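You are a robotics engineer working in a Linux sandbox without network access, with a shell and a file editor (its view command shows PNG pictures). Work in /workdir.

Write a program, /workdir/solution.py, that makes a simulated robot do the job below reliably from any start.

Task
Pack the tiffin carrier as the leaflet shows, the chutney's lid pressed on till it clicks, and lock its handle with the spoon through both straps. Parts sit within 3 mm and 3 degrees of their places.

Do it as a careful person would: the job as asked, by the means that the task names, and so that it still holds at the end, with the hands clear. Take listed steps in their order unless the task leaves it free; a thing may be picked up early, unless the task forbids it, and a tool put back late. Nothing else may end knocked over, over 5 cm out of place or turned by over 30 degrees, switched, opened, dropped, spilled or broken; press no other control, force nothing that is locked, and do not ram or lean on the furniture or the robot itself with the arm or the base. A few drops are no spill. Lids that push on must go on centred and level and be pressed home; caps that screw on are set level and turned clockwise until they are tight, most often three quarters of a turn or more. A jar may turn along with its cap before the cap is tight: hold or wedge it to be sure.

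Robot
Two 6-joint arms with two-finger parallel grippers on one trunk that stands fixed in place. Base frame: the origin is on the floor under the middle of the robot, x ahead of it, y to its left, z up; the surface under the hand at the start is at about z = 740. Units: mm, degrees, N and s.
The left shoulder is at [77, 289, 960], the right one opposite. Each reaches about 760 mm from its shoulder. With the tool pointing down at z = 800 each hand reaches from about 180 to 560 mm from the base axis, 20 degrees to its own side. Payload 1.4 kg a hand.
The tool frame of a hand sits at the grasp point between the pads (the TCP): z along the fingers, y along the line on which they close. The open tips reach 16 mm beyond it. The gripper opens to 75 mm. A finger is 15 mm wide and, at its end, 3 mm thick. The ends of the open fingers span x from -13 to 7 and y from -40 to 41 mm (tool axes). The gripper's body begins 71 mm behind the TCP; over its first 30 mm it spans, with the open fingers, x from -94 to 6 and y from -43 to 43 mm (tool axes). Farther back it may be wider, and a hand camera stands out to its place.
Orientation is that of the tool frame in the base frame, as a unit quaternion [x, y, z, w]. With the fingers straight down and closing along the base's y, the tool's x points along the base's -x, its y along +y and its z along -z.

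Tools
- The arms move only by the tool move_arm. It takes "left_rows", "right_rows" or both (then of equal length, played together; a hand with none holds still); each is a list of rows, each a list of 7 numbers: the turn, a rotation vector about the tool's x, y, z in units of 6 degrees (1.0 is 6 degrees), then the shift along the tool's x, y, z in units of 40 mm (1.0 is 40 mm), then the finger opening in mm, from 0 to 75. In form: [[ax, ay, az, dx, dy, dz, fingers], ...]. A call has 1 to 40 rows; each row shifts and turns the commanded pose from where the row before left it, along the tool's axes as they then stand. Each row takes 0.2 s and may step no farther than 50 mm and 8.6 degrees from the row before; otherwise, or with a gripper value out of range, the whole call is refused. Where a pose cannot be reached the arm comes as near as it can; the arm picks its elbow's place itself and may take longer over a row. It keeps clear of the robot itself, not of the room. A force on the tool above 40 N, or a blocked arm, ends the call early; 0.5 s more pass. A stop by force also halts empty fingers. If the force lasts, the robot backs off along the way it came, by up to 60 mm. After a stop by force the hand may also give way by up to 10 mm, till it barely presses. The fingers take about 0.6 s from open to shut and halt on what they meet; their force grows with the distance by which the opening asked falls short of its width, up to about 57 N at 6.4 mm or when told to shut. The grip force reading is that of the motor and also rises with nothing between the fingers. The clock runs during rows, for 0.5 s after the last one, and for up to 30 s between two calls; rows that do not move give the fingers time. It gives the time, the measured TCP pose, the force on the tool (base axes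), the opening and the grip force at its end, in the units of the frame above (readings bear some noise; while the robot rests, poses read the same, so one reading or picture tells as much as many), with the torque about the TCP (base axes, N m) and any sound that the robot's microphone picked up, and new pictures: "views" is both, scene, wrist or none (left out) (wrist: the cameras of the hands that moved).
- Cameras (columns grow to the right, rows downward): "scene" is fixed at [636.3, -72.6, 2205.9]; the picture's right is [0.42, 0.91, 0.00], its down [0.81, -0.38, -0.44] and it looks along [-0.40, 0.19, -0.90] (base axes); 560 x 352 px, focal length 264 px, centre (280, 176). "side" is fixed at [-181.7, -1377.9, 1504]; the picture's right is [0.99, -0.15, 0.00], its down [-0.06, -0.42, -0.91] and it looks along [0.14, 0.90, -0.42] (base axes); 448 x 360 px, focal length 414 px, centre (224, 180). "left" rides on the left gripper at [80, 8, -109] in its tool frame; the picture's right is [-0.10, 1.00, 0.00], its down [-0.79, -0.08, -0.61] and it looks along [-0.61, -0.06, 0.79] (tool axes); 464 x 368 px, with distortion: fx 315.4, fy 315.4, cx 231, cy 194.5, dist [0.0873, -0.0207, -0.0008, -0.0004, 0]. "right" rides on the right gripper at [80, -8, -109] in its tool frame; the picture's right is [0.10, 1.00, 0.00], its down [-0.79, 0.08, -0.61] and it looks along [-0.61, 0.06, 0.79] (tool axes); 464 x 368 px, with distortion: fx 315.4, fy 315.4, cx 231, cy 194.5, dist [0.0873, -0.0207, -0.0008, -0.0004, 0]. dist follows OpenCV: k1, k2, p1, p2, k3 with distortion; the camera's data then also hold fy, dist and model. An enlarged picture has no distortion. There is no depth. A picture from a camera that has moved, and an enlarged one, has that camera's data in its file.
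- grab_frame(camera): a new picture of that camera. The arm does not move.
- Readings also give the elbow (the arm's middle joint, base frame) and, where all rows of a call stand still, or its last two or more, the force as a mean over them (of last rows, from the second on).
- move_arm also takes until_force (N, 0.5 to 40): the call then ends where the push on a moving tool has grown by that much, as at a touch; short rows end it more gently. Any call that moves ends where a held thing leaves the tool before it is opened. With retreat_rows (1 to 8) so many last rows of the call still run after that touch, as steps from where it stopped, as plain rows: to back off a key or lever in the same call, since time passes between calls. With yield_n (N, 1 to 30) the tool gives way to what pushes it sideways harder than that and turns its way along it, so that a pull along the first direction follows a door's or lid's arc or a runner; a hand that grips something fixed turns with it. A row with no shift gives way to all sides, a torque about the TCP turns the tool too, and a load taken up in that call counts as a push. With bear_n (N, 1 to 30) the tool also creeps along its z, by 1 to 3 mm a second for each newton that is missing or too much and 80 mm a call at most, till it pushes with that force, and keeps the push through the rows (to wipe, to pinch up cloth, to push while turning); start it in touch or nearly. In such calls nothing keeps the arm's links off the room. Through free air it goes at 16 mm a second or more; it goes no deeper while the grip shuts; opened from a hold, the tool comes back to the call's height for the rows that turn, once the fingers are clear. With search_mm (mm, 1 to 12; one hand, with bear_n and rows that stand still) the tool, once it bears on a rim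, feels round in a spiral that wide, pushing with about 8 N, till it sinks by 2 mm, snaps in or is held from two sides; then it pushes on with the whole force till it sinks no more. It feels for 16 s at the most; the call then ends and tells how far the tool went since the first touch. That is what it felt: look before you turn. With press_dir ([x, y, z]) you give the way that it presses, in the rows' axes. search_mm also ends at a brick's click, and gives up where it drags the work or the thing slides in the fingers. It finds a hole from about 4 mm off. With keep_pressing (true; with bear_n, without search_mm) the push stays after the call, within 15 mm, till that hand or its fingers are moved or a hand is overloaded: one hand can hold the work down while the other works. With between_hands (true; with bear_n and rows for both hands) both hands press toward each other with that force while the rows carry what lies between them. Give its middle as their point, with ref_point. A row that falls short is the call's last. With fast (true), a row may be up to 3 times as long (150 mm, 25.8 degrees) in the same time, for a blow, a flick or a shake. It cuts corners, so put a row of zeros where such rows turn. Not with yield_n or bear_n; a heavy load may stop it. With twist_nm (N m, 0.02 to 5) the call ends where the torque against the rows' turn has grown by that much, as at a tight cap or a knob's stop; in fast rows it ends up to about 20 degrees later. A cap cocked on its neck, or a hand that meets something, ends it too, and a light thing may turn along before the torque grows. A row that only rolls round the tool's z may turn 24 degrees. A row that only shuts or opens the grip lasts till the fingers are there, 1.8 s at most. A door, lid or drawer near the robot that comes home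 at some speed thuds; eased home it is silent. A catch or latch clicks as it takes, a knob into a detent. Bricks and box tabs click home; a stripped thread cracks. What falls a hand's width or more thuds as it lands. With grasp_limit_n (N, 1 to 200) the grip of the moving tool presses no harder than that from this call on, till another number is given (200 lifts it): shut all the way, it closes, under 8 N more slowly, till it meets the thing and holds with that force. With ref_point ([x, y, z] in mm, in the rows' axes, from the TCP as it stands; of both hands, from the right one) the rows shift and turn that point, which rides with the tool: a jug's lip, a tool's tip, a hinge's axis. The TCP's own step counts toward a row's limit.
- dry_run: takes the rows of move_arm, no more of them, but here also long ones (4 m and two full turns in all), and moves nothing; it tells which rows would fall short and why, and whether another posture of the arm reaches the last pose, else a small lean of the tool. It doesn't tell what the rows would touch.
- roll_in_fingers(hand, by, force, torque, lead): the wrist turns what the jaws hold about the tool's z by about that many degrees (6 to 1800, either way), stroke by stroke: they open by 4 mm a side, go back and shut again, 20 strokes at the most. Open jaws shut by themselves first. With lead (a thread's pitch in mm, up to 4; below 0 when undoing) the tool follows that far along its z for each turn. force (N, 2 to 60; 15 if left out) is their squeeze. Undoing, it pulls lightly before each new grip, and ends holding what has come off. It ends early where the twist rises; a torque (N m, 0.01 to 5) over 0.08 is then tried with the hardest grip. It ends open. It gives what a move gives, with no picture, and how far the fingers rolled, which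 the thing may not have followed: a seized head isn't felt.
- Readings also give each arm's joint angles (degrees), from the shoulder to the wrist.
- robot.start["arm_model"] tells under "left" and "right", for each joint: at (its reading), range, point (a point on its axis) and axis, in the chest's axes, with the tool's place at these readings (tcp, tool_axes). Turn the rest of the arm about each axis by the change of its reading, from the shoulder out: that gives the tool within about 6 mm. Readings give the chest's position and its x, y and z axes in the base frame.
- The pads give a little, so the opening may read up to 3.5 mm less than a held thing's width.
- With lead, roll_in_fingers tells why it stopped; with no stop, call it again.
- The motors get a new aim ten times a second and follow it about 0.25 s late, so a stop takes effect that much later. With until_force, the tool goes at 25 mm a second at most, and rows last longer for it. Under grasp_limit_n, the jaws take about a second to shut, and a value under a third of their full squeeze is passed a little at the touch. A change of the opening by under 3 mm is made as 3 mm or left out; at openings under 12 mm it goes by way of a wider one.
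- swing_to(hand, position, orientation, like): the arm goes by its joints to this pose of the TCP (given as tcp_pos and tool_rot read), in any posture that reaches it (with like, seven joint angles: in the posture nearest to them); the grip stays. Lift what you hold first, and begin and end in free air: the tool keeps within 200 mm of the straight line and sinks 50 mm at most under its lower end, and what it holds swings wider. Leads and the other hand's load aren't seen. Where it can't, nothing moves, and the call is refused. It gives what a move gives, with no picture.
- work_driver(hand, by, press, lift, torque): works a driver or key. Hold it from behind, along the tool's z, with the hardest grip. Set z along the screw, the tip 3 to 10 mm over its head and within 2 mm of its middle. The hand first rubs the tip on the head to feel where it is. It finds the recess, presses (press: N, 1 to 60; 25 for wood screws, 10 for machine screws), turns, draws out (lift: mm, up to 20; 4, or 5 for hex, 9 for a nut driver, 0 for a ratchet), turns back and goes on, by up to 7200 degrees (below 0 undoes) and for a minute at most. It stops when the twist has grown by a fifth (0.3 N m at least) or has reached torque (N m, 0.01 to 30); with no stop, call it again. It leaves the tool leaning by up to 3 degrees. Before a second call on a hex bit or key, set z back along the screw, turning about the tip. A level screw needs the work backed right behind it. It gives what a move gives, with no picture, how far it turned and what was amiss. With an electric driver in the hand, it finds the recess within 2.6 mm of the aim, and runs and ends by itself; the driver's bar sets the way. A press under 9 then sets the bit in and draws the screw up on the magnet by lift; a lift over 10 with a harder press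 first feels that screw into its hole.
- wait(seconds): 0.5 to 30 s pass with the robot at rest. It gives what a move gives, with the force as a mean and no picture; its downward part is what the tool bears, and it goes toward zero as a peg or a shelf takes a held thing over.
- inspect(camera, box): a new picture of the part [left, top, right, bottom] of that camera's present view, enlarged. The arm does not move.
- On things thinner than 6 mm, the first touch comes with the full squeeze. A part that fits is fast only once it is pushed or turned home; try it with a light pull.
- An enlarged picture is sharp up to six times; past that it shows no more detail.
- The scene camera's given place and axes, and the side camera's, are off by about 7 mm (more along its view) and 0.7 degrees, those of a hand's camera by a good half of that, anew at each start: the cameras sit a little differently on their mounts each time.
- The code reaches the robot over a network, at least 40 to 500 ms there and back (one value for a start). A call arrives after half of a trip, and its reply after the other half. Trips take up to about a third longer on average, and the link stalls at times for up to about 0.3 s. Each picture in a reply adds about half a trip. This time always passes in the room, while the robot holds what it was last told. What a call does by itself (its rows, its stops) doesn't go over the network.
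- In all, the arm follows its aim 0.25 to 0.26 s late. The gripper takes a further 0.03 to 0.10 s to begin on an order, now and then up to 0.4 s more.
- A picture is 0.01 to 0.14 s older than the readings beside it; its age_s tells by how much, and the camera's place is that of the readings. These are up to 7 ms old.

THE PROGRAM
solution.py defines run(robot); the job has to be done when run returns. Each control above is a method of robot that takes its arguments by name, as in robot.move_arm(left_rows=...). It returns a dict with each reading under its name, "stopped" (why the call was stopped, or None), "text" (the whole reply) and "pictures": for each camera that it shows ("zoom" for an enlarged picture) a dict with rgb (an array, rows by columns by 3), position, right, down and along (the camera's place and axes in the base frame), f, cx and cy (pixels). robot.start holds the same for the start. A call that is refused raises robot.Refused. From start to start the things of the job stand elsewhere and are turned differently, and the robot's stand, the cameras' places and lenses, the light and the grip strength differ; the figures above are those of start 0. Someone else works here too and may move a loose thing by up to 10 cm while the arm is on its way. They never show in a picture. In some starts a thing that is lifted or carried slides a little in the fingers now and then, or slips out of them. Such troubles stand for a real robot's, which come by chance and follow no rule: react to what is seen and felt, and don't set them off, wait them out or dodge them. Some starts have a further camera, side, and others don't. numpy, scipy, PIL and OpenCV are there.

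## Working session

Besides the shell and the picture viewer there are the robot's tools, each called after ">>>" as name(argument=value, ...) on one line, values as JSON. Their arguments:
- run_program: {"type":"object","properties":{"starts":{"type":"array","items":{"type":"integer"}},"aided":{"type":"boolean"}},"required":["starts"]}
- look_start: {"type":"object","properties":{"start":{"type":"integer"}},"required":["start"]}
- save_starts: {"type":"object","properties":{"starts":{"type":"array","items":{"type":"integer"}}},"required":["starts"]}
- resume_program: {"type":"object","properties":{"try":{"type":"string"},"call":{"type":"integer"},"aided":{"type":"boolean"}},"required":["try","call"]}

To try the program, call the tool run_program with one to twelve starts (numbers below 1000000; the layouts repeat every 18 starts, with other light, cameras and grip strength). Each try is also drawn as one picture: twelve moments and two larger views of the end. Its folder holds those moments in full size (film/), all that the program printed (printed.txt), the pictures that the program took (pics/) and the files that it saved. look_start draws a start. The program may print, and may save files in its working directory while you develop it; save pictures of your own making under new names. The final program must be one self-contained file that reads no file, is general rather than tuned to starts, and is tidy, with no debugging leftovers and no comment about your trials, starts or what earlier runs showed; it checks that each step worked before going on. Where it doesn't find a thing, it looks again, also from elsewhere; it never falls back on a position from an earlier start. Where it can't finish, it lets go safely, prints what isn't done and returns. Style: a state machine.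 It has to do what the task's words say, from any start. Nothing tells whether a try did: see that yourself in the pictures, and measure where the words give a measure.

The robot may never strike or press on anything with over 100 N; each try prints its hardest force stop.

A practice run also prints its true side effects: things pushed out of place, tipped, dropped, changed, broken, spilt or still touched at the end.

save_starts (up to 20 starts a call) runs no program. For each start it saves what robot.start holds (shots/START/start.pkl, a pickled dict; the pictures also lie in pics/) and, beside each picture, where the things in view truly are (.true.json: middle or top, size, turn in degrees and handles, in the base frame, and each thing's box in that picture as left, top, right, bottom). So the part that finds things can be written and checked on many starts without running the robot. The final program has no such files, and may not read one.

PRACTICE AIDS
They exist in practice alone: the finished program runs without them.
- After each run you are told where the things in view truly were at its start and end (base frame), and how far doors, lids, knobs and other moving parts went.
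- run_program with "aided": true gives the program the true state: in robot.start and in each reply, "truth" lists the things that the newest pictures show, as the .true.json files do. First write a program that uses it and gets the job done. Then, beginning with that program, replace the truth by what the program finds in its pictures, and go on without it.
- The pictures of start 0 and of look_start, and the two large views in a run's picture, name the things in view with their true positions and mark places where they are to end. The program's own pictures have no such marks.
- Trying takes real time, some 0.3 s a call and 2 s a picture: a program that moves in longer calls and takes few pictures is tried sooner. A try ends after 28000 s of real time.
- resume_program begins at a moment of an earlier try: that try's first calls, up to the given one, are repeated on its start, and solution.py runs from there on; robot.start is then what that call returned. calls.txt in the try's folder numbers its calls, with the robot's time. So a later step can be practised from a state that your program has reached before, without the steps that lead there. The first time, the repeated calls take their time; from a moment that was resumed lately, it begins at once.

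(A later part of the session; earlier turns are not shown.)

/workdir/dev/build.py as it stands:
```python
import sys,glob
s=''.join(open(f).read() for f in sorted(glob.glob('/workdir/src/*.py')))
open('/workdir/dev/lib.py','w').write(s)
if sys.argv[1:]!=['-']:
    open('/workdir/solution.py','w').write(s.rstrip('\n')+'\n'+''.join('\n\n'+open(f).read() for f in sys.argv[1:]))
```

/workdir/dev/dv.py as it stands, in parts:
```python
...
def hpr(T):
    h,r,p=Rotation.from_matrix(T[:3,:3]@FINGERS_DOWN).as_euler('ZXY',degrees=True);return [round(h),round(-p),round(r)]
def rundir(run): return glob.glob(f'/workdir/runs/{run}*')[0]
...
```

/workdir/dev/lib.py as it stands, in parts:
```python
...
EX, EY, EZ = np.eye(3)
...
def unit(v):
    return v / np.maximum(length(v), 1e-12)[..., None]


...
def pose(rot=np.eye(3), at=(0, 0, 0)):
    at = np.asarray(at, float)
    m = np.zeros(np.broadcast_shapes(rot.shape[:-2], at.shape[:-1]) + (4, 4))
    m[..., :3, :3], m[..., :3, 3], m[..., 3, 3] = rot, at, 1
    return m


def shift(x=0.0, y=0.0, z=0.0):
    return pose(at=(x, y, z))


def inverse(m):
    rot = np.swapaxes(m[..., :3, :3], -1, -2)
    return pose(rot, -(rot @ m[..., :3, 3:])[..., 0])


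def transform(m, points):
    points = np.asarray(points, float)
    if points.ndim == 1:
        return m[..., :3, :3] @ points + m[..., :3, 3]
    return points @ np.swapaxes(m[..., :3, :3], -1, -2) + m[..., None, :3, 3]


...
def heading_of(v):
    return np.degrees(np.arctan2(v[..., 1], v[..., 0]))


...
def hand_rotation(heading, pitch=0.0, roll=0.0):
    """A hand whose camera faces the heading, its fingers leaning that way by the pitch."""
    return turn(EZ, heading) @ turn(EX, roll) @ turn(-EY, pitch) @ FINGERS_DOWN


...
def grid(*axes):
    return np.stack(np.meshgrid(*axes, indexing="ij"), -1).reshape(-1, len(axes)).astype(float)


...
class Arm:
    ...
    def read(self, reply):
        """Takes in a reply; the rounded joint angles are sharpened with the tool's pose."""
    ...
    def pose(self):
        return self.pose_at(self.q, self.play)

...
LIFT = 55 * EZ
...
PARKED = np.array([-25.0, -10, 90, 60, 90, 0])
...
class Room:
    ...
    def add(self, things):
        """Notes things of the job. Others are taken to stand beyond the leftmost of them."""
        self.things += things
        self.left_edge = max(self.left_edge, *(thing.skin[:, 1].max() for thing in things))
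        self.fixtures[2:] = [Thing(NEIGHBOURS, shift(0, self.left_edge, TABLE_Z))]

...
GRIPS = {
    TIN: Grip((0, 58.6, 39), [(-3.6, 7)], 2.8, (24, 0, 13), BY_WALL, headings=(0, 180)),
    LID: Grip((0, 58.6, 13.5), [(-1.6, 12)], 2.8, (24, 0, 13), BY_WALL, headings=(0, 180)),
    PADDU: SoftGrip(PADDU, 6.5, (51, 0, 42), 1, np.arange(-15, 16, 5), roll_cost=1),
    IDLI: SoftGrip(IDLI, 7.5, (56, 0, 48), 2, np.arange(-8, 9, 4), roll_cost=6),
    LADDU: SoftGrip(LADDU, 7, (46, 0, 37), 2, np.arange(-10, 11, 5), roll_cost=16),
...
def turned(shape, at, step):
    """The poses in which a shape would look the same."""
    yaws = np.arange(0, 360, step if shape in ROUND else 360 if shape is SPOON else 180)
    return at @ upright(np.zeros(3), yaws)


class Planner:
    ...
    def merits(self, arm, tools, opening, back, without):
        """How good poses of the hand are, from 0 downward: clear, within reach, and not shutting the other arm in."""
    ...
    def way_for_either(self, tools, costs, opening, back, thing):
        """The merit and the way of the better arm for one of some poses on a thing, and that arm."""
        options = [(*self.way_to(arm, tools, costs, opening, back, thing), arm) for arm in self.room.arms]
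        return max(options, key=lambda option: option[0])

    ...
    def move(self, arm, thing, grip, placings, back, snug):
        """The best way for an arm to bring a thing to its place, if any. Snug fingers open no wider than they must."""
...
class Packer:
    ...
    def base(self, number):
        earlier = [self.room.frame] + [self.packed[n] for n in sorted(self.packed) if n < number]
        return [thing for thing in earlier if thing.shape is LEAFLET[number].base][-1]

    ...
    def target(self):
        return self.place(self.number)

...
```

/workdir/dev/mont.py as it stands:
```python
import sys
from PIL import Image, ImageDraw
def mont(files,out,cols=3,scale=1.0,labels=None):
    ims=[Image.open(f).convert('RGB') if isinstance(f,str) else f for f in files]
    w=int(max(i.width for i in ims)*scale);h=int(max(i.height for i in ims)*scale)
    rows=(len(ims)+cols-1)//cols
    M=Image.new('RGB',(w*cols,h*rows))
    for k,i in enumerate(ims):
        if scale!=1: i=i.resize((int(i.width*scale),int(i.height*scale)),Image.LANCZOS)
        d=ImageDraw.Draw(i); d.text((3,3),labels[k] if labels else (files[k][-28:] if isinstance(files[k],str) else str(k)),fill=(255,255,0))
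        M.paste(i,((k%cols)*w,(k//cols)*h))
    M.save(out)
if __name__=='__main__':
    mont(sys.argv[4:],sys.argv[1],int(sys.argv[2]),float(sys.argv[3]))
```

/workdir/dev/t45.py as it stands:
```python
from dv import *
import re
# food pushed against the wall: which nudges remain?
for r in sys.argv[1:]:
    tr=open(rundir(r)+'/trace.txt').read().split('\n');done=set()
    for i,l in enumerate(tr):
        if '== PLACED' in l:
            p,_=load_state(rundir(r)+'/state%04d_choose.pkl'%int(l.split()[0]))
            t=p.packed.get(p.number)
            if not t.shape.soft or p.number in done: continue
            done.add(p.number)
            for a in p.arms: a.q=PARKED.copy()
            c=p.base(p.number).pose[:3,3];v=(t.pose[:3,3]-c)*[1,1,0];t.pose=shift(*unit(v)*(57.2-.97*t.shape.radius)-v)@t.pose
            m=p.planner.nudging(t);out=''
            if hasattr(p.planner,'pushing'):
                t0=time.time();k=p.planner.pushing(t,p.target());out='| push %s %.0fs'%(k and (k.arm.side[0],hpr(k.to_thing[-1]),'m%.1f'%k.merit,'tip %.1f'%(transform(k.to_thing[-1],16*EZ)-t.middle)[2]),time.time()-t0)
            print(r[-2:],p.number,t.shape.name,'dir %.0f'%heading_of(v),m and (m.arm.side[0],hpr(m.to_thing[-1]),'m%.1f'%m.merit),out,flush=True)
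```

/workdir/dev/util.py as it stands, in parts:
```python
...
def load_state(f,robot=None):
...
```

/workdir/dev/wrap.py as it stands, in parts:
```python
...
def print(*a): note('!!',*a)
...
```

```bash
cd /workdir/dev; export OMP_NUM_THREADS=1 OPENBLAS_NUM_THREADS=1; cat nq.py; python3 nq.py 051 | cut -c1-200; cat dv.py; cat util.py | head -80
```

```text
"""nudges: clearance, miss before and after"""
from dv import *
for r in sys.argv[1:]:
  for d in sorted(glob.glob('/workdir/runs/%s*'%r)):
    L=[l for l in open(d+'/trace.txt') if ' == ' in l or ' !! OFF' in l or 'Setback' in l]
    for f in sorted(glob.glob(d+'/state*_nudge.pkl')):
        p,_=load_state(f);room=p.room;m=p.move;n=int(f.split('state')[-1][:4]);T=room.things;g=[]
        for sel in (lambda t:t.shape is FRAME,lambda t:t.shape is TIN,lambda t:t.shape in CONTENTS and t is not m.thing):
            room.things=[t for t in T if sel(t)];g.append(room.clearance(m.to_thing[-1][None],m.opening,most=9)[0])
        nxt=next((l for l in L if int(l.split()[0])>n),'')
        print(d[-11:],n,m.thing.shape.name[-5:],p.number,hpr(m.to_thing[-1]),'gaps',np.round(g,1),'miss %.1f'%p.misses[p.number],'>',nxt.strip()[:70])
051_start71 664 y cup 10 [-4, 25, 0] gaps [9.  8.2 9. ] miss 4.1 > 689 == PLACED [-0.2 0.1 -1.3] t0.3
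051_start75 657 y cup 10 [-1, 20, 0] gaps [7.2 7.7 9. ] miss 2.4 > 691 == PLACED [0.5 -0.1 -0.9] t0.3
051_start76 210 paddu 2 [18, 0, -10] gaps [4.8 3.8 9. ] miss 2.5 > 237 == PLACED [-0.4 0.1 -0.7] t0.0 [1]
051_start76 529 idli 7 [28, -10, -8] gaps [3.2 3.8 9. ] miss 2.6 > 543 !! Setback: the left arm was stopped: stopped in row 3 (left hand)
051_start76 562 idli 7 [70, 5, 4] gaps [1.4 1.7 9. ] miss 3.1 > 596 !! OFF [1.9 -1.1 0.3] t0.0 [6]
051_start78 603 idli 8 [-151, -10, 0] gaps [3.8 3.8 4.3] miss 2.0 > 628 == PLACED [-1 -0.5 -0.9] t0.0
051_start78 726 y cup 10 [-151, -5, 0] gaps [6.5 9.  9. ] miss 1.7 > 748 == PLACED [-0.7 -1.2 0.1] t0.6
051_start78 956 y lid 13 [-146, -15, 0] gaps [5.7 9.  5.1] miss 2.5 > 979 == PLACED [-0.2 -1.2 -0.3] t1.0
051_start81 844 laddu 11 [-32, 5, 10] gaps [5.8 0.8 5.3] miss 2.4 > 867 !! OFF [-1.7 1.1 -1.] t0.0
051_start82 203 paddu 1 [-17, -5, 10] gaps [3.7 3.4 9. ] miss 3.1 > 229 == PLACED [0 -0.2 0.2] t0.0
051_start82 916 y lid 13 [-12, 5, 1] gaps [9.  6.5 5.2] miss 1.9 > 938 == PLACED [1 -0.6 -0.1] t0.7
051_start83 781 y cup 10 [-16, 25, 0] gaps [9.  8.4 9. ] miss 2.2 > 805 == PLACED [0.8 -1.2 -1.2] t0.5
051_start83 855 laddu 12 [-61, 15, 0] gaps [ 7.5 -0.4  7.2] miss 7.5 > 896 !! OFF [7 -1.7 0.] t0.0 [11]
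051_start83 898 laddu 12 [-61, -5, 5] gaps [ 7.8 -0.9  6.8] miss 7.2 > 908 !! Setback: the laddu is not where it was
051_start83 919 laddu 12 [120, -5, -5] gaps [ 9.  -0.9  7. ] miss 7.1 > 933 !! Setback: the laddu is not where it was
051_start83 1091 laddu 12 [-60, 30, 5] gaps [ 9.  -0.7  7.8] miss 7.9 > 1099 !! Setback: the laddu is not where it was
051_start83 1198 laddu 12 [20, 5, -10] gaps [ 2.  -1.3  9. ] miss 8.0 > 1229 == PLACED [1 -3 -0.4] t0.0 [11]
051_start83 1346 y lid 13 [-26, 25, 0] gaps [8.1 9.  5.5] miss 1.9 > 1372 !! OFF [1.2 -0.9 -0.6] t1.7
051_start83 1374 y lid 13 [-16, 24, -1] gaps [9.  9.  5.4] miss 2.0 > 1401 == PLACED [0.7 -0.8 -0.9] t1.0
051_start88 292 paddu 2 [34, 5, -5] gaps [0.6 1.8 1.4] miss 2.6 > 317 == PLACED [1.4 1 -0.8] t0.0
051_start88 418 paddu 4 [49, 15, -10] gaps [1.1 0.3 0.6] miss 3.4 > 441 !! OFF [-1.6 1.1 -0.4] t0.0
051_start88 657 idli 8 [15, 40, 0] gaps [6.5 3.5 7.8] miss 4.3 > 678 == PLACED [-0.3 -0.1 -0.6] t0.0
051_start88 1008 y lid 13 [5, 24, -1] gaps [9.  9.  5.3] miss 2.3 > 1039 == PLACED [-0.1 0.1 0.4] t1.2
import sys,pickle,glob,os,time; sys.path.insert(0,'/workdir/dev')
import lib; from lib import *
from mont import mont
from PIL import Image
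np.set_printoptions(suppress=True,linewidth=170,precision=2)
class Rb: pass
def arms_of(s=0,cal=None):
    r=Rb(); r.start=pickle.load(open(f'/workdir/shots/{s}/start.pkl','rb'))
    arms=[Arm(r,h) for h in('left','right')]
    if cal:
        for a,c in zip(arms,pickle.load(open(cal,'rb'))): a.offsets,a.base_error,a.flex,a.mount=c
    return arms
def load(run,cal=None):
    d=glob.glob(f'/workdir/runs/{run}*')[0];s=int(d.split('start')[1])
    cal=cal or next((f for f in(d+'/cal.pkl',f'/workdir/dev/cal{s}.pkl') if os.path.exists(f)),None)
    arms=arms_of(s%18,cal);V=[]
    for e in sum((pickle.load(open(f,'rb')) for f in sorted(glob.glob(d+'/log*.pkl'))),[]):
        v=View.__new__(View);v.__dict__.update(e);v.arm=arms[v.side=='right'];V.append(v)
    return arms,V
def show(ims,cols=4,scale=1,out='/workdir/dev/m1.png',labels=None,gamma=1):
    ims=[getattr(i,'rgb',i) for i in ims];h=max(i.shape[0] for i in ims);w=max(i.shape[1] for i in ims)
    ims=[np.pad(i if i.ndim==3 else np.dstack([i]*3),((0,h-i.shape[0]),(0,w-i.shape[1]),(0,0))) for i in ims]
    mont([Image.fromarray(np.uint8(255*(np.clip(i,0,255)/255)**gamma)) for i in ims],out,cols,scale,labels or [str(i) for i in range(len(ims))])
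def draw(v,pts,k=2,col=(255,0,0),im=None,line=False):
    im=cv2.resize(v.rgb,None,fx=k,fy=k,interpolation=cv2.INTER_CUBIC) if im is None else im
    u=np.round(((v.project(np.asarray(pts,float))+.5)*k-.5)*16).astype(np.int32)
    if line: cv2.polylines(im,[u],False,col,1,cv2.LINE_AA,4)
    else:
        for p in u: cv2.circle(im,tuple(map(int,p)),10,col,-1,cv2.LINE_AA,4)
    return im
def rect(v,T,xr,yr,res=.2,step=10,gamma=.6):
    """warp onto plane z=0 of pose T, x to the right, y up; with grid ticks"""
    xs=np.arange(xr[0],xr[1],res);ys=np.arange(yr[1],yr[0],-res);X,Y=np.meshgrid(xs,ys)
    u=v.project(transform(T,np.c_[X.ravel(),Y.ravel(),0*X.ravel()])).reshape(*X.shape,2).astype(np.float32)
    im=cv2.remap(v.rgb,u,None,cv2.INTER_CUBIC);im=np.uint8(255*(im/255)**gamma);o=im.copy()
    for x in range(int(np.ceil(xr[0]/step))*step,int(xr[1]),step):
        c=int(round((x-xr[0])/res));cv2.line(o,(c,0),(c,9999),(255,0,0),1);cv2.putText(im,str(x),(c+1,im.shape[0]-3),0,.35,(255,255,0));cv2.putText(o,str(x),(c+1,im.shape[0]-3),0,.35,(255,255,0))
    for y in range(int(np.ceil(yr[0]/step))*step,int(yr[1]),step):
        c=int(round((yr[1]-y)/res));cv2.line(o,(0,c),(9999,c),(255,0,0),1);cv2.putText(im,str(y),(0,c-1),0,.35,(255,255,0));cv2.putText(o,str(y),(0,c-1),0,.35,(255,255,0))
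    return cv2.addWeighted(im,.75,o,.25,0)
def plane(x,y,at=(0,0,0)): return pose(np.array([x,y,np.cross(x,y)]).T,at)
def overlay(v,shape,T,k=1.5,others=(),im=None,col=(255,0,0)):
    p,_=shape.outline(transform(inverse(T),v.pose[:3,3]));p=transform(T,p)
    return draw(v,p[in_sight([Thing(shape,T),*others],p,v.pose[:3,3])],k,col,im)
def say(f,n=''): print(n,f.pose[:3,3],to_rotvec(f.pose[:3,:3]@turn(EZ,-heading_of(f.pose[:3,0])))[:2],round(heading_of(f.pose[:3,0]),2),'sup %.2f seen %.2f'%(f.support,f.seen),f.doubt)
import json
SURV={0:'011_start0',7:'011_start7',**{s:f'012_start{s}' for s in(3,4,8,11,13,17)}}
def truth(s):
    seen={}
    for f in glob.glob(f'/workdir/shots/{s%18}/pics/*.true.json'):
        for t in json.load(open(f))['things']: seen[tuple(t['centre'])]=t
    K=dict(frame=FRAME,tin=TIN,lid=LID,dumpling=PADDU,idli=IDLI,laddu=LADDU,cup=CUP,handle=HANDLE)
    return [Thing(K[t['name'].split()[-1]],upright(np.array(t['centre'])-[0,0,t['size'][2]/2],t['yaw'])) for t in seen.values()]
SH={s.name:s for s in COLOURS}
def things_of(s): return [Thing(SH[n],p) for n,p in pickle.load(open(f'/workdir/dev/things{s}.pkl','rb'))]
exec(open('/workdir/dev/util.py').read())
def scene(s):
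    arms=arms_of(s%18);room=Room(arms);load_scene(arms,room,s)
    for a in arms: a.q=PARKED.copy()
    return arms,room
def hpr(T):
    h,r,p=Rotation.from_matrix(T[:3,:3]@FINGERS_DOWN).as_euler('ZXY',degrees=True);return [round(h),round(-p),round(r)]
def rundir(run): return glob.glob(f'/workdir/runs/{run}*')[0]
def fits(run): return pickle.load(open(rundir(run)+'/fits.pkl','rb'))
ALLSH={s.name:s for s in vars(lib).values() if isinstance(s,Shape)}
def shape_of(f): return ALLSH[f['shape']]
def refit_log(f,V,shape=None,guess=None,spread=None):
    vs=[V[n] for n in f['views']]
    for v in vs:
        if 'screening' not in v.__dict__: v.screening=[STAND]+[Thing(Hand(w),h) for w,h in getattr(v,'scr',[])]
    g=f['guess'] if guess is None else guess
    r=Fit(shape or shape_of(f),g,vs,f['spread'] if spread is None else spread,[Thing(ALLSH[s],p) for s,p in f['others'] if s in ALLSH],f['axes']);r.d=twist_between(g,r.pose);return r
import pickle, os
PARK=np.array([-25,-10,90,60,90,0.])
LOG=[];KEPT=[]
def calibrated(robot,s):
    arms=[Arm(robot,h) for h in('left','right')]
    for a,c in zip(arms,pickle.load(open(f'/workdir/dev/cal{s}.pkl','rb'))): a.offsets,a.base_error,a.flex,a.mount=c
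    return arms
NV=[0,0]
def keep(v,tag,**kw):
    LOG.append(dict({k:x for k,x in v.__dict__.items() if k not in('arm','screening')},side=v.arm.side,tag=tag,**kw));KEPT.append(v);NV[0]+=1
    if len(LOG)>=16: save(10)
    return v
def save(n=99):
    for e,v in zip(LOG,KEPT): e['scr']=[(t.shape.opening,t.pose) for t in v.screening[2:]];e['pose']=v.pose;e['hand']=v.hand
    pickle.dump(LOG[:n],open('log%03d.pkl'%NV[1],'wb'));NV[1]+=1;del LOG[:n],KEPT[:n]
def zoom(a,p,r,tag,**kw):
    cam=a.pose@a.mount;l=transform(inverse(cam),np.array(p,float));f=l[:2]/l[2];r2=f@f
    u=315.4*f*(1+.0873*r2-.0207*r2*r2)+[231,194.5];h=max(31,315.4*r/l[2])*np.array([1.26,1])
    return keep(a.look(np.r_[np.maximum(u-h,0),np.minimum(u+h,[464,368])]),tag,**kw)
def viewq(a,target,eye,zmin=950,n=30000,seed=0):
    rng=np.random.default_rng(seed);target=np.array(target,float)
    E=eye+rng.normal(size=(n,3))*rng.uniform(0,80,(n,1));d=unit(target-E)
    l=unit(np.c_[rng.uniform(-.4,.4,n),rng.uniform(-.42,-.25,n),np.ones(n)])
    def basis(z,x): x=unit(x-z*(x*z).sum(-1,keepdims=True));return np.stack([x,np.cross(z,x),z],-1)
    T=pose(basis(d,rng.normal(size=(n,3)))@basis(l,EX).swapaxes(1,2),E)@inverse(a.mount)
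    q=a.chain.backward(T);ok=(a.chain.margin(q)>8)&(transform(T,[[0,0,16],[-94,0,-71],[100,0,-109],[-44,0,-200]])[:,:,2].min(1)>zmin)
    i=np.argmin(np.where(ok,length(E-eye)+.2*np.nan_to_num(np.abs(q-a.q).max(1)),1e9));return a.joints_for(T[i])
def safe_swing(a,q,zmin=940):
    for via in ([],[np.r_[(q[0]+a.q[0])/2,-10,80,50,90,(q[5]+a.q[5])/2]]):
        z=a.chain.forward(joint_path([a.q,*via,q],4))[:,2,3]
        if z.min()>=min(zmin,z[0],z[-1])-1: break
    a.swing(*via,q);a.robot.wait(seconds=.5)
def load_scene(arms,room,s):
    d=pickle.load(open(f'/workdir/dev/scene{s}.pkl','rb'));SH={x.name:x for x in COLOURS}
    for a,c in zip(arms,d['arms']): a.__dict__.update(c)
    room.things=[Thing(SH[n],p) for n,p in d['things']];room.bare=(np.vstack([d['bare'][0]]+[t.pose[:3,3] for t in room.things if t.shape.soft]),np.r_[d['bare'][1],[32 for t in room.things if t.shape.soft]]);room.frame=room.things[0];room.floor=TABLE_Z
    room.fixtures[1:]=[Thing(Shape('leaflet',boxes=d['leaf'][0]),d['leaf'][1]),Thing(NEIGHBOURS,shift(0,max(t.skin[:,1].max() for t in room.things),TABLE_Z))]
def _named():
    g=globals();return {n:o for n,o in g.items() if isinstance(o,(Shape,Thing)) or isinstance(o,type) and o.__module__==Shape.__module__}
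def dump_state(obj,f,robot):
    ids={id(o):n for n,o in _named().items()};ids[id(robot)]='robot'
    class Pk(pickle.Pickler):
        def persistent_id(s,o): return ids.get(id(o))
    with open(f,'wb') as h: Pk(h).dump(obj)
def load_state(f,robot=None):
    d=dict(_named(),robot=robot)
    class M:
        def __new__(c,*a): return Move(*a) if len(a)==8 else Move(*a[:2],None,*a[2:])
    d['Move']=M;d['FoodGrip']=d['SpongyGrip']=SoftGrip
    class U(pickle.Unpickler):
        def persistent_load(s,n): return d[n]
    r=U(open(f,'rb')).load();a,b=r[0].arms;a.twin,b.twin=b,a;[x.__dict__.setdefault('trail',[]) for x in (a,b)]
    return r
```

```bash
cd /workdir/dev; export OMP_NUM_THREADS=1 OPENBLAS_NUM_THREADS=1; python3 build.py - ; cat > t46.py <<'E'
from dv import *
p,_=load_state(rundir('051_start83')+'/state0855_nudge.pkl')
t=p.move.thing;room=p.room
for a in p.arms: a.q=PARKED.copy()
F=room.frame.pose
print('frame',F[:3,3],heading_of(F[:3,0]),'thing',transform(inverse(F),t.pose[:3,3]),'target',transform(inverse(F),p.target()[:3,3]))
grip=GRIPS[t.shape]
for dx in (0,-4,4):
  for arm in p.arms:
    rises=np.array([1,3.5])[:,None,None]
    lifts = pose(at=(rises + grip.depths[:, None])[..., None] * EZ)
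    tools = lifts @ turned(t.shape, t.pose, 10) @ grip.grasps[:, None]@shift(dx)
    m=p.planner.merits(arm,tools,grip.release,LIFT,t)
    b=m.max((0,1))
    print(dx,arm.side,[(hpr(tools[:,:,k].reshape(-1,4,4)[m[:,:,k].argmax()]),round(b[k],1)) for k in np.argsort(-b)[:4]])
E
python3 t46.py; python3 t45.py 051_start75 051_start79
```

```text
frame [496.8    5.68 740.94] -105.73629050281099 thing [ 31.08 -27.23  93.24] target [ 24.36 -24.    92.87]
0 left [([99, 45, 10], np.float64(-99.0)), ([89, 35, 10], np.float64(-99.0)), ([109, 45, 10], np.float64(-99.0)), ([79, 25, 10], np.float64(-99.0))]
0 right [([99, 45, 10], np.float64(-99.0)), ([89, 35, 10], np.float64(-99.0)), ([109, 45, 10], np.float64(-99.0)), ([79, 25, 10], np.float64(-99.0))]
-4 left [([19, 5, -10], np.float64(-9.4)), ([29, 5, -10], np.float64(-15.8)), ([9, 10, -10], np.float64(-21.2)), ([-21, 45, 10], np.float64(-24.2))]
-4 right [([-21, 45, 10], np.float64(-24.2)), ([99, 45, 10], np.float64(-99.0)), ([89, 45, 10], np.float64(-99.0)), ([109, 45, 10], np.float64(-99.0))]
4 left [([89, 0, 10], np.float64(-99.0)), ([99, 10, 10], np.float64(-99.0)), ([79, -15, 10], np.float64(-99.0)), ([109, 0, -10], np.float64(-99.0))]
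4 right [([89, 0, 10], np.float64(-99.0)), ([99, 10, 10], np.float64(-99.0)), ([79, -15, 10], np.float64(-99.0)), ([109, 0, -10], np.float64(-99.0))]
75 1 paddu dir 123 ('r', [139, 30, -10], 'm-20.2') 
75 4 paddu dir -56 ('l', [-46, 30, -10], 'm-19.3') 
75 3 paddu dir 37 ('r', [24, 30, 10], 'm-16.7') 
75 7 idli dir -132 None 
75 6 idli dir 109 None 
75 8 idli dir -10 ('r', [-11, 40, 0], 'm-10.8') 
75 12 laddu dir -147 ('r', [29, 5, -5], 'm-19.1') 
75 11 laddu dir 125 ('r', [119, 45, -5], 'm-13.9') 
79 2 paddu dir 148 None 
79 4 paddu dir -123 None 
79 1 paddu dir 55 ('l', [61, 30, -10], 'm-22.2') 
79 3 paddu dir -33 ('l', [-44, 30, 10], 'm-17.7') 
79 8 idli dir -79 ('l', [101, -10, 0], 'm-4.0') 
79 6 idli dir 42 None 
79 12 laddu dir 147 ('l', [-39, 0, -5], 'm-19.4') 
79 11 laddu dir 57 ('l', [56, 45, 0], 'm-8.5') 
```

```bash
cd /workdir; awk '$1>=805 && $1<=858' runs/051_start83/trace.txt | cut -c1-170 | grep -v settle; cat src/a_geometry.py | sed -n 60,123p
```

```text
805 F155 tin [166] [496.7 4.7 828.5] d [0 -0.2 0.5 0 0 -0.] sup 0.97 seen 0.73 [0.2 0.1 0.3 0 0 0.]
805 F156 tin [167] [496.9 5.5 826.6] d [0.3 0.8 -1.8 0 0 0.] sup 0.98 seen 0.66 [0.1 0.3 0.3 0 0 0.]
805 F157 chutney cup [166, 167] [512.7 -0.2 832.2] d [-0.8 -0.4 -1.2 0.3 0.4 0.] sup 0.89 seen 1.62 [0.1 0.1 0.2 0.4 0.4 0.]
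805 == PLACED [0.8 -1.2 -1.2] t0.5 
805 -- choose 169 453
807 == MOVE 12 laddu l -90,15,-5 19,15,-5 m-5.8 
808 fingers l (46,) 46.0 0.0
811 F158 laddu [168] [364.2 -69.1 741.8] d [0.4 0.2 0.4 0 0 0.] sup 1.00 seen 0.91 [0.1 0.4 0.5 0 0 0.]
814 F159 laddu [169] [364.3 -69.1 741.9] d [0 0 0.1 0 0 0.] sup 1.00 seen 0.88 [0.1 0.5 0.4 0 0 0.]
819 fingers l (np.float64(36.900000000000006),) 37.0 0.1
820 fingers l (0, 2) 31.8 6.0
825 F160 laddu [170] [367 -57.4 822.8] d [0 -0.1 0 0 0 -0.] sup 1.00 seen 0.61 [0.3 0 0.4 0 0 0.]
825 -- sight 171 453
827 F161 tin [171] [495.3 5.4 827.1] d [-1.3 0.6 -1.3 0 0 -0.] sup 0.97 seen 0.54 [0.2 0.1 0.2 0 0 0.]
827 -- bring 172 453
830 F162 laddu [172] [464.5 -11.7 902.4] d [0 0 0 0 0 -0.] sup 1.00 seen 0.61 [0.2 0 0.3 0 0 0.]
830 -- lower 172 453
840 F163 tin [173] [498.1 5.6 826.7] d [2.7 0.3 -0.4 0 0 -0.] sup 0.88 seen 0.42 [0.2 0.1 0.2 0 0 0.]
844 -- release 172 453
845 fingers l (37,) 36.9 0.1
849 fingers l (75,) 74.8 0.0
849 -- choose 172 453
849 -- check 172 453
853 F164 tin [174] [496.6 5 828.8] d [0.6 -0.1 0.8 0 0 -0.] sup 0.97 seen 0.75 [0.2 0.1 0.3 0 0 0.]
853 F165 tin [175] [496.5 5.2 826.3] d [-0.1 0.2 -2.5 0 0 0.] sup 0.78 seen 0.64 [0.1 0.2 0.3 0 0 0.]
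853 F166 tin [175] [496.3 6.8 823.2] d [-0.3 1.9 -5.6 0 0 0.] sup 0.93 seen 0.60 [0.1 0.3 0.3 0 0 0.]
853 F167 laddu [174, 175] [462.2 -16.9 834.2] d [-4.8 -6 0.4 0 0 0.] sup 1.00 seen 1.22 [0.1 0.1 0.2 0 0 0.]
853 F168 chutney cup [174, 175] [512.4 0.3 832.8] d [-0.2 0.3 0.3 0 0.3 -0.] sup 0.92 seen 1.65 [0.1 0.1 0.2 0.5 0.4 0.]
853 !! OFF [6.7 -3.2 0.4] t0.0 [11]
853 -- choose 176 453
855 == NUDGE 12 laddu l -61,15,0 -61,15,0 m-16.7 
856 fingers l (37,) 36.9 0.0
858 F169 laddu [176] [463.5 -15.9 833.7] d [1.3 0.9 -0.5 0 0 -0.] sup 1.00 seen 1.00 [0.2 0.4 0.5 0 0 0.]
def pose(rot=np.eye(3), at=(0, 0, 0)):
    at = np.asarray(at, float)
    m = np.zeros(np.broadcast_shapes(rot.shape[:-2], at.shape[:-1]) + (4, 4))
    m[..., :3, :3], m[..., :3, 3], m[..., 3, 3] = rot, at, 1
    return m


def shift(x=0.0, y=0.0, z=0.0):
    return pose(at=(x, y, z))


def inverse(m):
    rot = np.swapaxes(m[..., :3, :3], -1, -2)
    return pose(rot, -(rot @ m[..., :3, 3:])[..., 0])


def transform(m, points):
    points = np.asarray(points, float)
    if points.ndim == 1:
        return m[..., :3, :3] @ points + m[..., :3, 3]
    return points @ np.swapaxes(m[..., :3, :3], -1, -2) + m[..., None, :3, 3]


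def nudged(m, twist):
    """The pose shifted by twist[:3] and turned by twist[3:] about its own origin."""
    return pose(from_rotvec(twist[..., 3:]) @ m[:3, :3], m[:3, 3] + twist[..., :3])


def twist_between(a, b):
    rot = b[..., :3, :3] @ np.swapaxes(a[..., :3, :3], -1, -2)
    return np.concatenate([b[..., :3, 3] - a[..., :3, 3], to_rotvec(rot)], -1)


def heading_of(v):
    return np.degrees(np.arctan2(v[..., 1], v[..., 0]))


def tilt_of(m):
    return np.degrees(np.arccos(np.clip(m[..., 2, 2], -1, 1)))


def upright(at, yaw=0.0):
    return pose(turn(EZ, yaw), at)


def turned_like(at, other):
    """The pose turned about its own z axis to where it is nearest to another."""
    rot = at[:3, :3].T @ other[:3, :3]
    return at @ upright(np.zeros(3), np.degrees(np.arctan2(rot[1, 0] - rot[0, 1], rot[0, 0] + rot[1, 1])))


def hand_rotation(heading, pitch=0.0, roll=0.0):
    """A hand whose camera faces the heading, its fingers leaning that way by the pitch."""
    return turn(EZ, heading) @ turn(EX, roll) @ turn(-EY, pitch) @ FINGERS_DOWN


def thinned(points, most):
    return points[::len(points) // most + 1]


def grid(*axes):
    return np.stack(np.meshgrid(*axes, indexing="ij"), -1).reshape(-1, len(axes)).astype(float)
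```

```bash
cd /workdir/dev; export OMP_NUM_THREADS=1 OPENBLAS_NUM_THREADS=1; cat > t47.py <<'E'
from dv import *
def nud(pl,thing,xs,zs,rolls,op=0):
    grip=GRIPS[thing.shape]
    *angles,x,z=grid(np.arange(0,360,10),np.arange(-25,46,10),rolls,xs,zs).T
    tools=pose(hand_rotation(*angles),thing.middle)@pose(at=-np.c_[x,0*x,z])
    m,way,arm=pl.way_for_either(tools,0,grip.release+op,LIFT,thing)
    return '%5.1f %-16s'%(m,way and hpr(way[-1]))
for r in sys.argv[1:]:
    tr=open(rundir(r)+'/trace.txt').read().split('\n');done=set()
    for i,l in enumerate(tr):
        if '== PLACED' in l:
            p,_=load_state(rundir(r)+'/state%04d_choose.pkl'%int(l.split()[0]))
            t=p.packed.get(p.number)
            if not t.shape.soft or p.number in done: continue
            done.add(p.number)
            for a in p.arms: a.q=PARKED.copy()
            c=p.base(p.number).pose[:3,3];v=(t.pose[:3,3]-c)*[1,1,0];t.pose=shift(*unit(v)*(57.2-.97*t.shape.radius)-v)@t.pose
            print(r[-2:],p.number,t.shape.name[:4],nud(p.planner,t,[-.5],[12,14.5],[-10,0,10]),nud(p.planner,t,[-4.5,3.5],[14.5],[-10,0,10]),nud(p.planner,t,[-4.5,3.5],[14.5],[-30,-20,20,30]),nud(p.planner,t,[-4.5,3.5],[21],[-20,-10,0,10,20],-2),flush=True)
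E
(python3 t47.py 051_start75 051_start76 > o1.txt &  python3 t47.py 051_start79 051_start82 > o2.txt; wait); cat o1.txt o2.txt
```

```text
75 1 padd -16.2 [140, 25, -10]    -8.9 [-20, -5, 10]    -23.5 [-10, 45, -20]    -3.9 [-30, 5, 10]    
75 4 padd  -5.1 [-40, 35, -10]    -6.4 [-40, 45, -10]   -99.0 None              -1.2 [-30, 35, -10]  
75 3 padd -10.2 [20, 35, 10]      -9.7 [0, 35, 10]      -99.0 None              -2.1 [0, 35, 10]     
75 7 idli -99.0 None             -13.7 [60, 5, 0]       -99.0 None              -7.0 [0, 15, -20]    
75 6 idli -24.9 [-80, 5, 0]       -5.9 [100, 45, 10]    -99.0 None              -4.0 [100, 35, 10]   
75 8 idli  -3.7 [-10, 35, 0]      -1.6 [-10, 45, 0]     -99.0 None              -0.3 [-10, 45, 0]    
75 12 ladd -23.3 [30, 5, -10]      -8.8 [30, 5, -10]     -10.7 [0, 15, -20]      -5.8 [30, 5, -10]    
75 11 ladd  -4.3 [110, 45, 0]      -3.0 [-40, -5, 10]     -4.1 [-30, 5, 20]      -1.1 [-40, -5, 10]   
76 2 padd -99.0 None              -3.3 [20, -5, -10]    -99.0 None              -1.2 [20, -15, -10]  
76 1 padd -16.2 [-30, -5, 10]     -7.6 [-20, 5, 10]     -21.2 [0, 45, -20]      -3.1 [-20, -5, 10]   
76 4 padd  -4.6 [-30, 45, -10]    -5.5 [-30, 45, -10]   -99.0 None              -1.2 [-20, 35, -10]  
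76 3 padd  -7.9 [10, 45, 10]      -5.8 [10, 35, 10]     -16.1 [10, 45, 20]      -2.2 [20, 35, 10]    
76 6 idli -10.0 [-80, 5, -10]     -6.9 [-90, 5, -10]    -99.0 None              -5.4 [-90, 5, -10]   
76 8 idli  -3.5 [0, 35, 0]        -1.5 [0, 45, 0]       -99.0 None              -0.2 [0, 45, 0]      
76 12 ladd  -6.1 [30, -15, -10]    -4.3 [30, 5, -10]      -4.2 [20, -5, -20]     -2.2 [20, -5, -10]   
76 11 ladd -13.1 [110, 45, 0]      -5.0 [-30, 5, 10]      -4.5 [-20, 5, 20]      -2.3 [-20, 5, 20]    
79 2 padd -99.0 None             -99.0 None             -99.0 None              -5.8 [-70, -5, -10]  
79 4 padd -99.0 None             -99.0 None             -99.0 None             -13.8 [-90, 15, -10]  
79 1 padd -10.3 [70, 35, -10]     -8.5 [-100, -5, 10]    -7.4 [30, 45, 20]      -2.5 [-100, -5, 10]  
79 3 padd -10.8 [-50, 35, 10]    -10.2 [-60, 35, 10]    -20.5 [-70, 15, 20]     -2.4 [-70, 45, 10]   
79 8 idli  -1.6 [100, -15, 0]     -0.9 [-80, 45, 0]     -99.0 None              -0.2 [-80, 45, 0]    
79 6 idli -11.0 [-120, -15, 0]    -6.9 [40, 45, 10]     -99.0 None              -4.5 [70, 45, -10]   
79 12 ladd -19.1 [-50, 5, -10]     -7.2 [-50, 5, -10]    -18.1 [0, 15, 20]       -4.0 [-40, 5, -10]   
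79 11 ladd  -1.5 [60, 45, 0]       -2.4 [60, 35, 0]       -4.3 [-100, -5, 20]    -0.5 [60, 45, 0]     
82 1 padd  -7.8 [-20, -5, 10]     -2.5 [-20, -5, 10]    -23.4 [90, -15, -30]    -1.4 [-20, -5, 10]   
82 2 padd -12.8 [30, -5, -10]     -6.3 [20, -5, -10]     -4.7 [-110, 45, -20]   -2.3 [20, -5, -10]   
82 3 padd  -4.1 [30, 45, 10]      -5.6 [30, 45, 10]     -99.0 None              -1.1 [20, 35, 10]    
82 4 padd -12.6 [-20, 35, -10]    -9.6 [-30, 35, -10]   -99.0 None              -3.4 [-10, 45, -10]  
82 6 idli -13.7 [-80, 5, -10]     -5.8 [-80, 5, -10]    -99.0 None              -4.8 [-80, 5, -10]   
82 7 idli  -8.5 [80, 5, 10]       -5.1 [-110, 45, -10]  -99.0 None              -3.4 [-110, 35, -10] 
82 8 idli  -3.8 [10, 45, 0]       -1.7 [0, 45, 0]       -99.0 None              -0.3 [0, 45, 0]      
82 11 ladd  -8.1 [130, 45, -10]    -3.4 [-30, 5, 10]      -7.7 [-10, 5, 20]      -2.1 [-30, 5, 10]    
82 12 ladd  -4.1 [-120, 45, 0]     -2.9 [-130, 35, 0]     -5.9 [20, 5, -20]      -1.3 [-130, 35, 0]   
```

```bash
cd /workdir/dev; cat x3.py; cat gq6.py; python3 gq6.py 052 2>&1 | head -40 | cut -c1-200; for s in tin lid cup handle spoon; do :; done; grep -h -A0 'fingers . (\(0\|34\|38\|8\|18\), ' ../runs/051*/trace.txt | awk '{k=$4 $5; if(!(k in lo)||$6<lo[k])lo[k]=$6; if($6>hi[k])hi[k]=$6; n[k]++} END{for(k in lo)print k,n[k],lo[k],hi[k]}'
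```

```text
def run(robot):
    p=Packer(robot);QUIET[0]=1;p.survey();QUIET[0]=0
    f=open('grip.txt','w')
    s=next(i for i,s in enumerate((0,1,2,4,5,9)) if pickle.load(open(f'/workdir/shots/{s}/start.pkl','rb'))['left_tcp_pos']==robot.start['left_tcp_pos'])
    steps=[(42,39,36),(43,35.5),(40,36.5)][s%3]
    old=Arm.fingers
    def go(arm,op,lim):
        n=len(CALLS);old(arm,op,lim)
        return '%.1f/%.1f%s'%(arm.width,arm.reply[arm.side+'_finger_force'],'!'*(len(CALLS)-n-1))
    def fingers(arm,op,lim=200):
        if (op,lim)!=(0,1): return old(arm,op,lim)
        f.write('# %s\n'%(steps,))
        for k in range(45):
            out=[go(arm,t,200) for t in steps][-1:]+[go(arm,0,1)]
            o=robot.move_arm(**{arm.side+'_rows':[[0,0,0,0,0,.002*(-1)**i,0] for i in range(10)]});arm.read(o)
            f.write(' '.join(out)+' %.1f/%.1f%s\n'%(arm.width,o[arm.side+'_finger_force'],'!'*bool(o['stopped'])));f.flush()
            if arm.width<20: break
        arm.doubt[:6,:6]+=np.diag(AIM_DOUBT**2);raise Setback('done')
    Arm.fingers=fingers
    for t in [t for t in p.room.things if t.shape is PADDU]:
        g=GRIPS[t.shape];tools=turned(t.shape,t.pose,20)@g.grasps[:,None]
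        _,way,arm=p.planner.way_for_either(tools,g.costs[:,None],g.approach,LIFT,t)
        if not way: continue
        with suppress(Setback): seize(p.room,Move(arm,t,g,g.approach,inverse(t.pose)@way[-1],way,way,0))
        arm.fingers(g.approach)
        with suppress(Setback): leave(arm);p.room.park()
import glob,re,numpy as np,sys
V=[]
for d in sorted(glob.glob('/workdir/runs/%s_*'%sys.argv[1])):
    for blk in open(d+'/grip.txt').read().split('# ')[1:]:
        L=blk.strip().split('\n')
        V.append(np.array([re.findall(r'([\d.]+)/([\d.]+)',l) for l in L[1:]],float))
v=np.vstack(V)
for lo,hi in zip([0,.15,.25,.35,.45,.65,.85,1.25,2],[.15,.25,.35,.45,.65,.85,1.25,2,99]):
    m=(v[:,0,1]>=lo)&(v[:,0,1]<hi);d=v[m,0,0]-v[m,2,0]
    print(lo,m.sum(),(d>.7).sum(),v[m][d>.7].reshape(-1,6)[:4].tolist() if lo>.4 else '')
0 291 288 
0.15 31 28 
0.25 21 17 
0.35 25 17 
0.45 51 33 [[36.4, 0.6, 32.8, 3.7, 32.8, 4.0], [36.2, 0.6, 32.6, 3.6, 32.6, 3.7], [35.8, 0.5, 31.5, 4.8, 31.5, 5.4], [35.8, 0.5, 31.7, 4.4, 31.7, 3.8]]
0.65 50 18 [[37.1, 0.7, 30.2, 8.1, 31.1, 5.5], [35.8, 0.7, 33.7, 2.5, 33.7, 2.0], [35.8, 0.8, 31.7, 4.8, 31.7, 4.4], [35.8, 0.7, 31.1, 5.3, 31.1, 5.2]]
0.85 97 5 [[36.2, 0.9, 31.9, 4.4, 31.9, 4.3], [36.0, 1.2, 31.9, 4.6, 31.9, 4.2], [36.0, 1.1, 31.9, 4.8, 31.9, 4.4], [35.2, 0.9, 31.8, 3.4, 31.8, 2.7]]
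1.25 129 2 [[36.0, 1.4, 32.0, 5.0, 32.0, 4.0], [35.6, 1.3, 31.1, 5.1, 31.1, 4.9]]
2 259 1 [[37.1, 8.2, 30.8, 4.5, 31.3, 6.1]]
(34,15) 15 42.8 43.4
 245  
(18,200) 10 26.4 26.7
(0,15) 4 6.9 7.6
(0,1) 56 31.6 37.4
(0,2) 79 30.8 44.4
(0,200) 46 1.1 3.1
(8,200) 10 16.7 17.1
(0,10) 10 52.9 54.1
(38,12) 16 47.9 49.0
```

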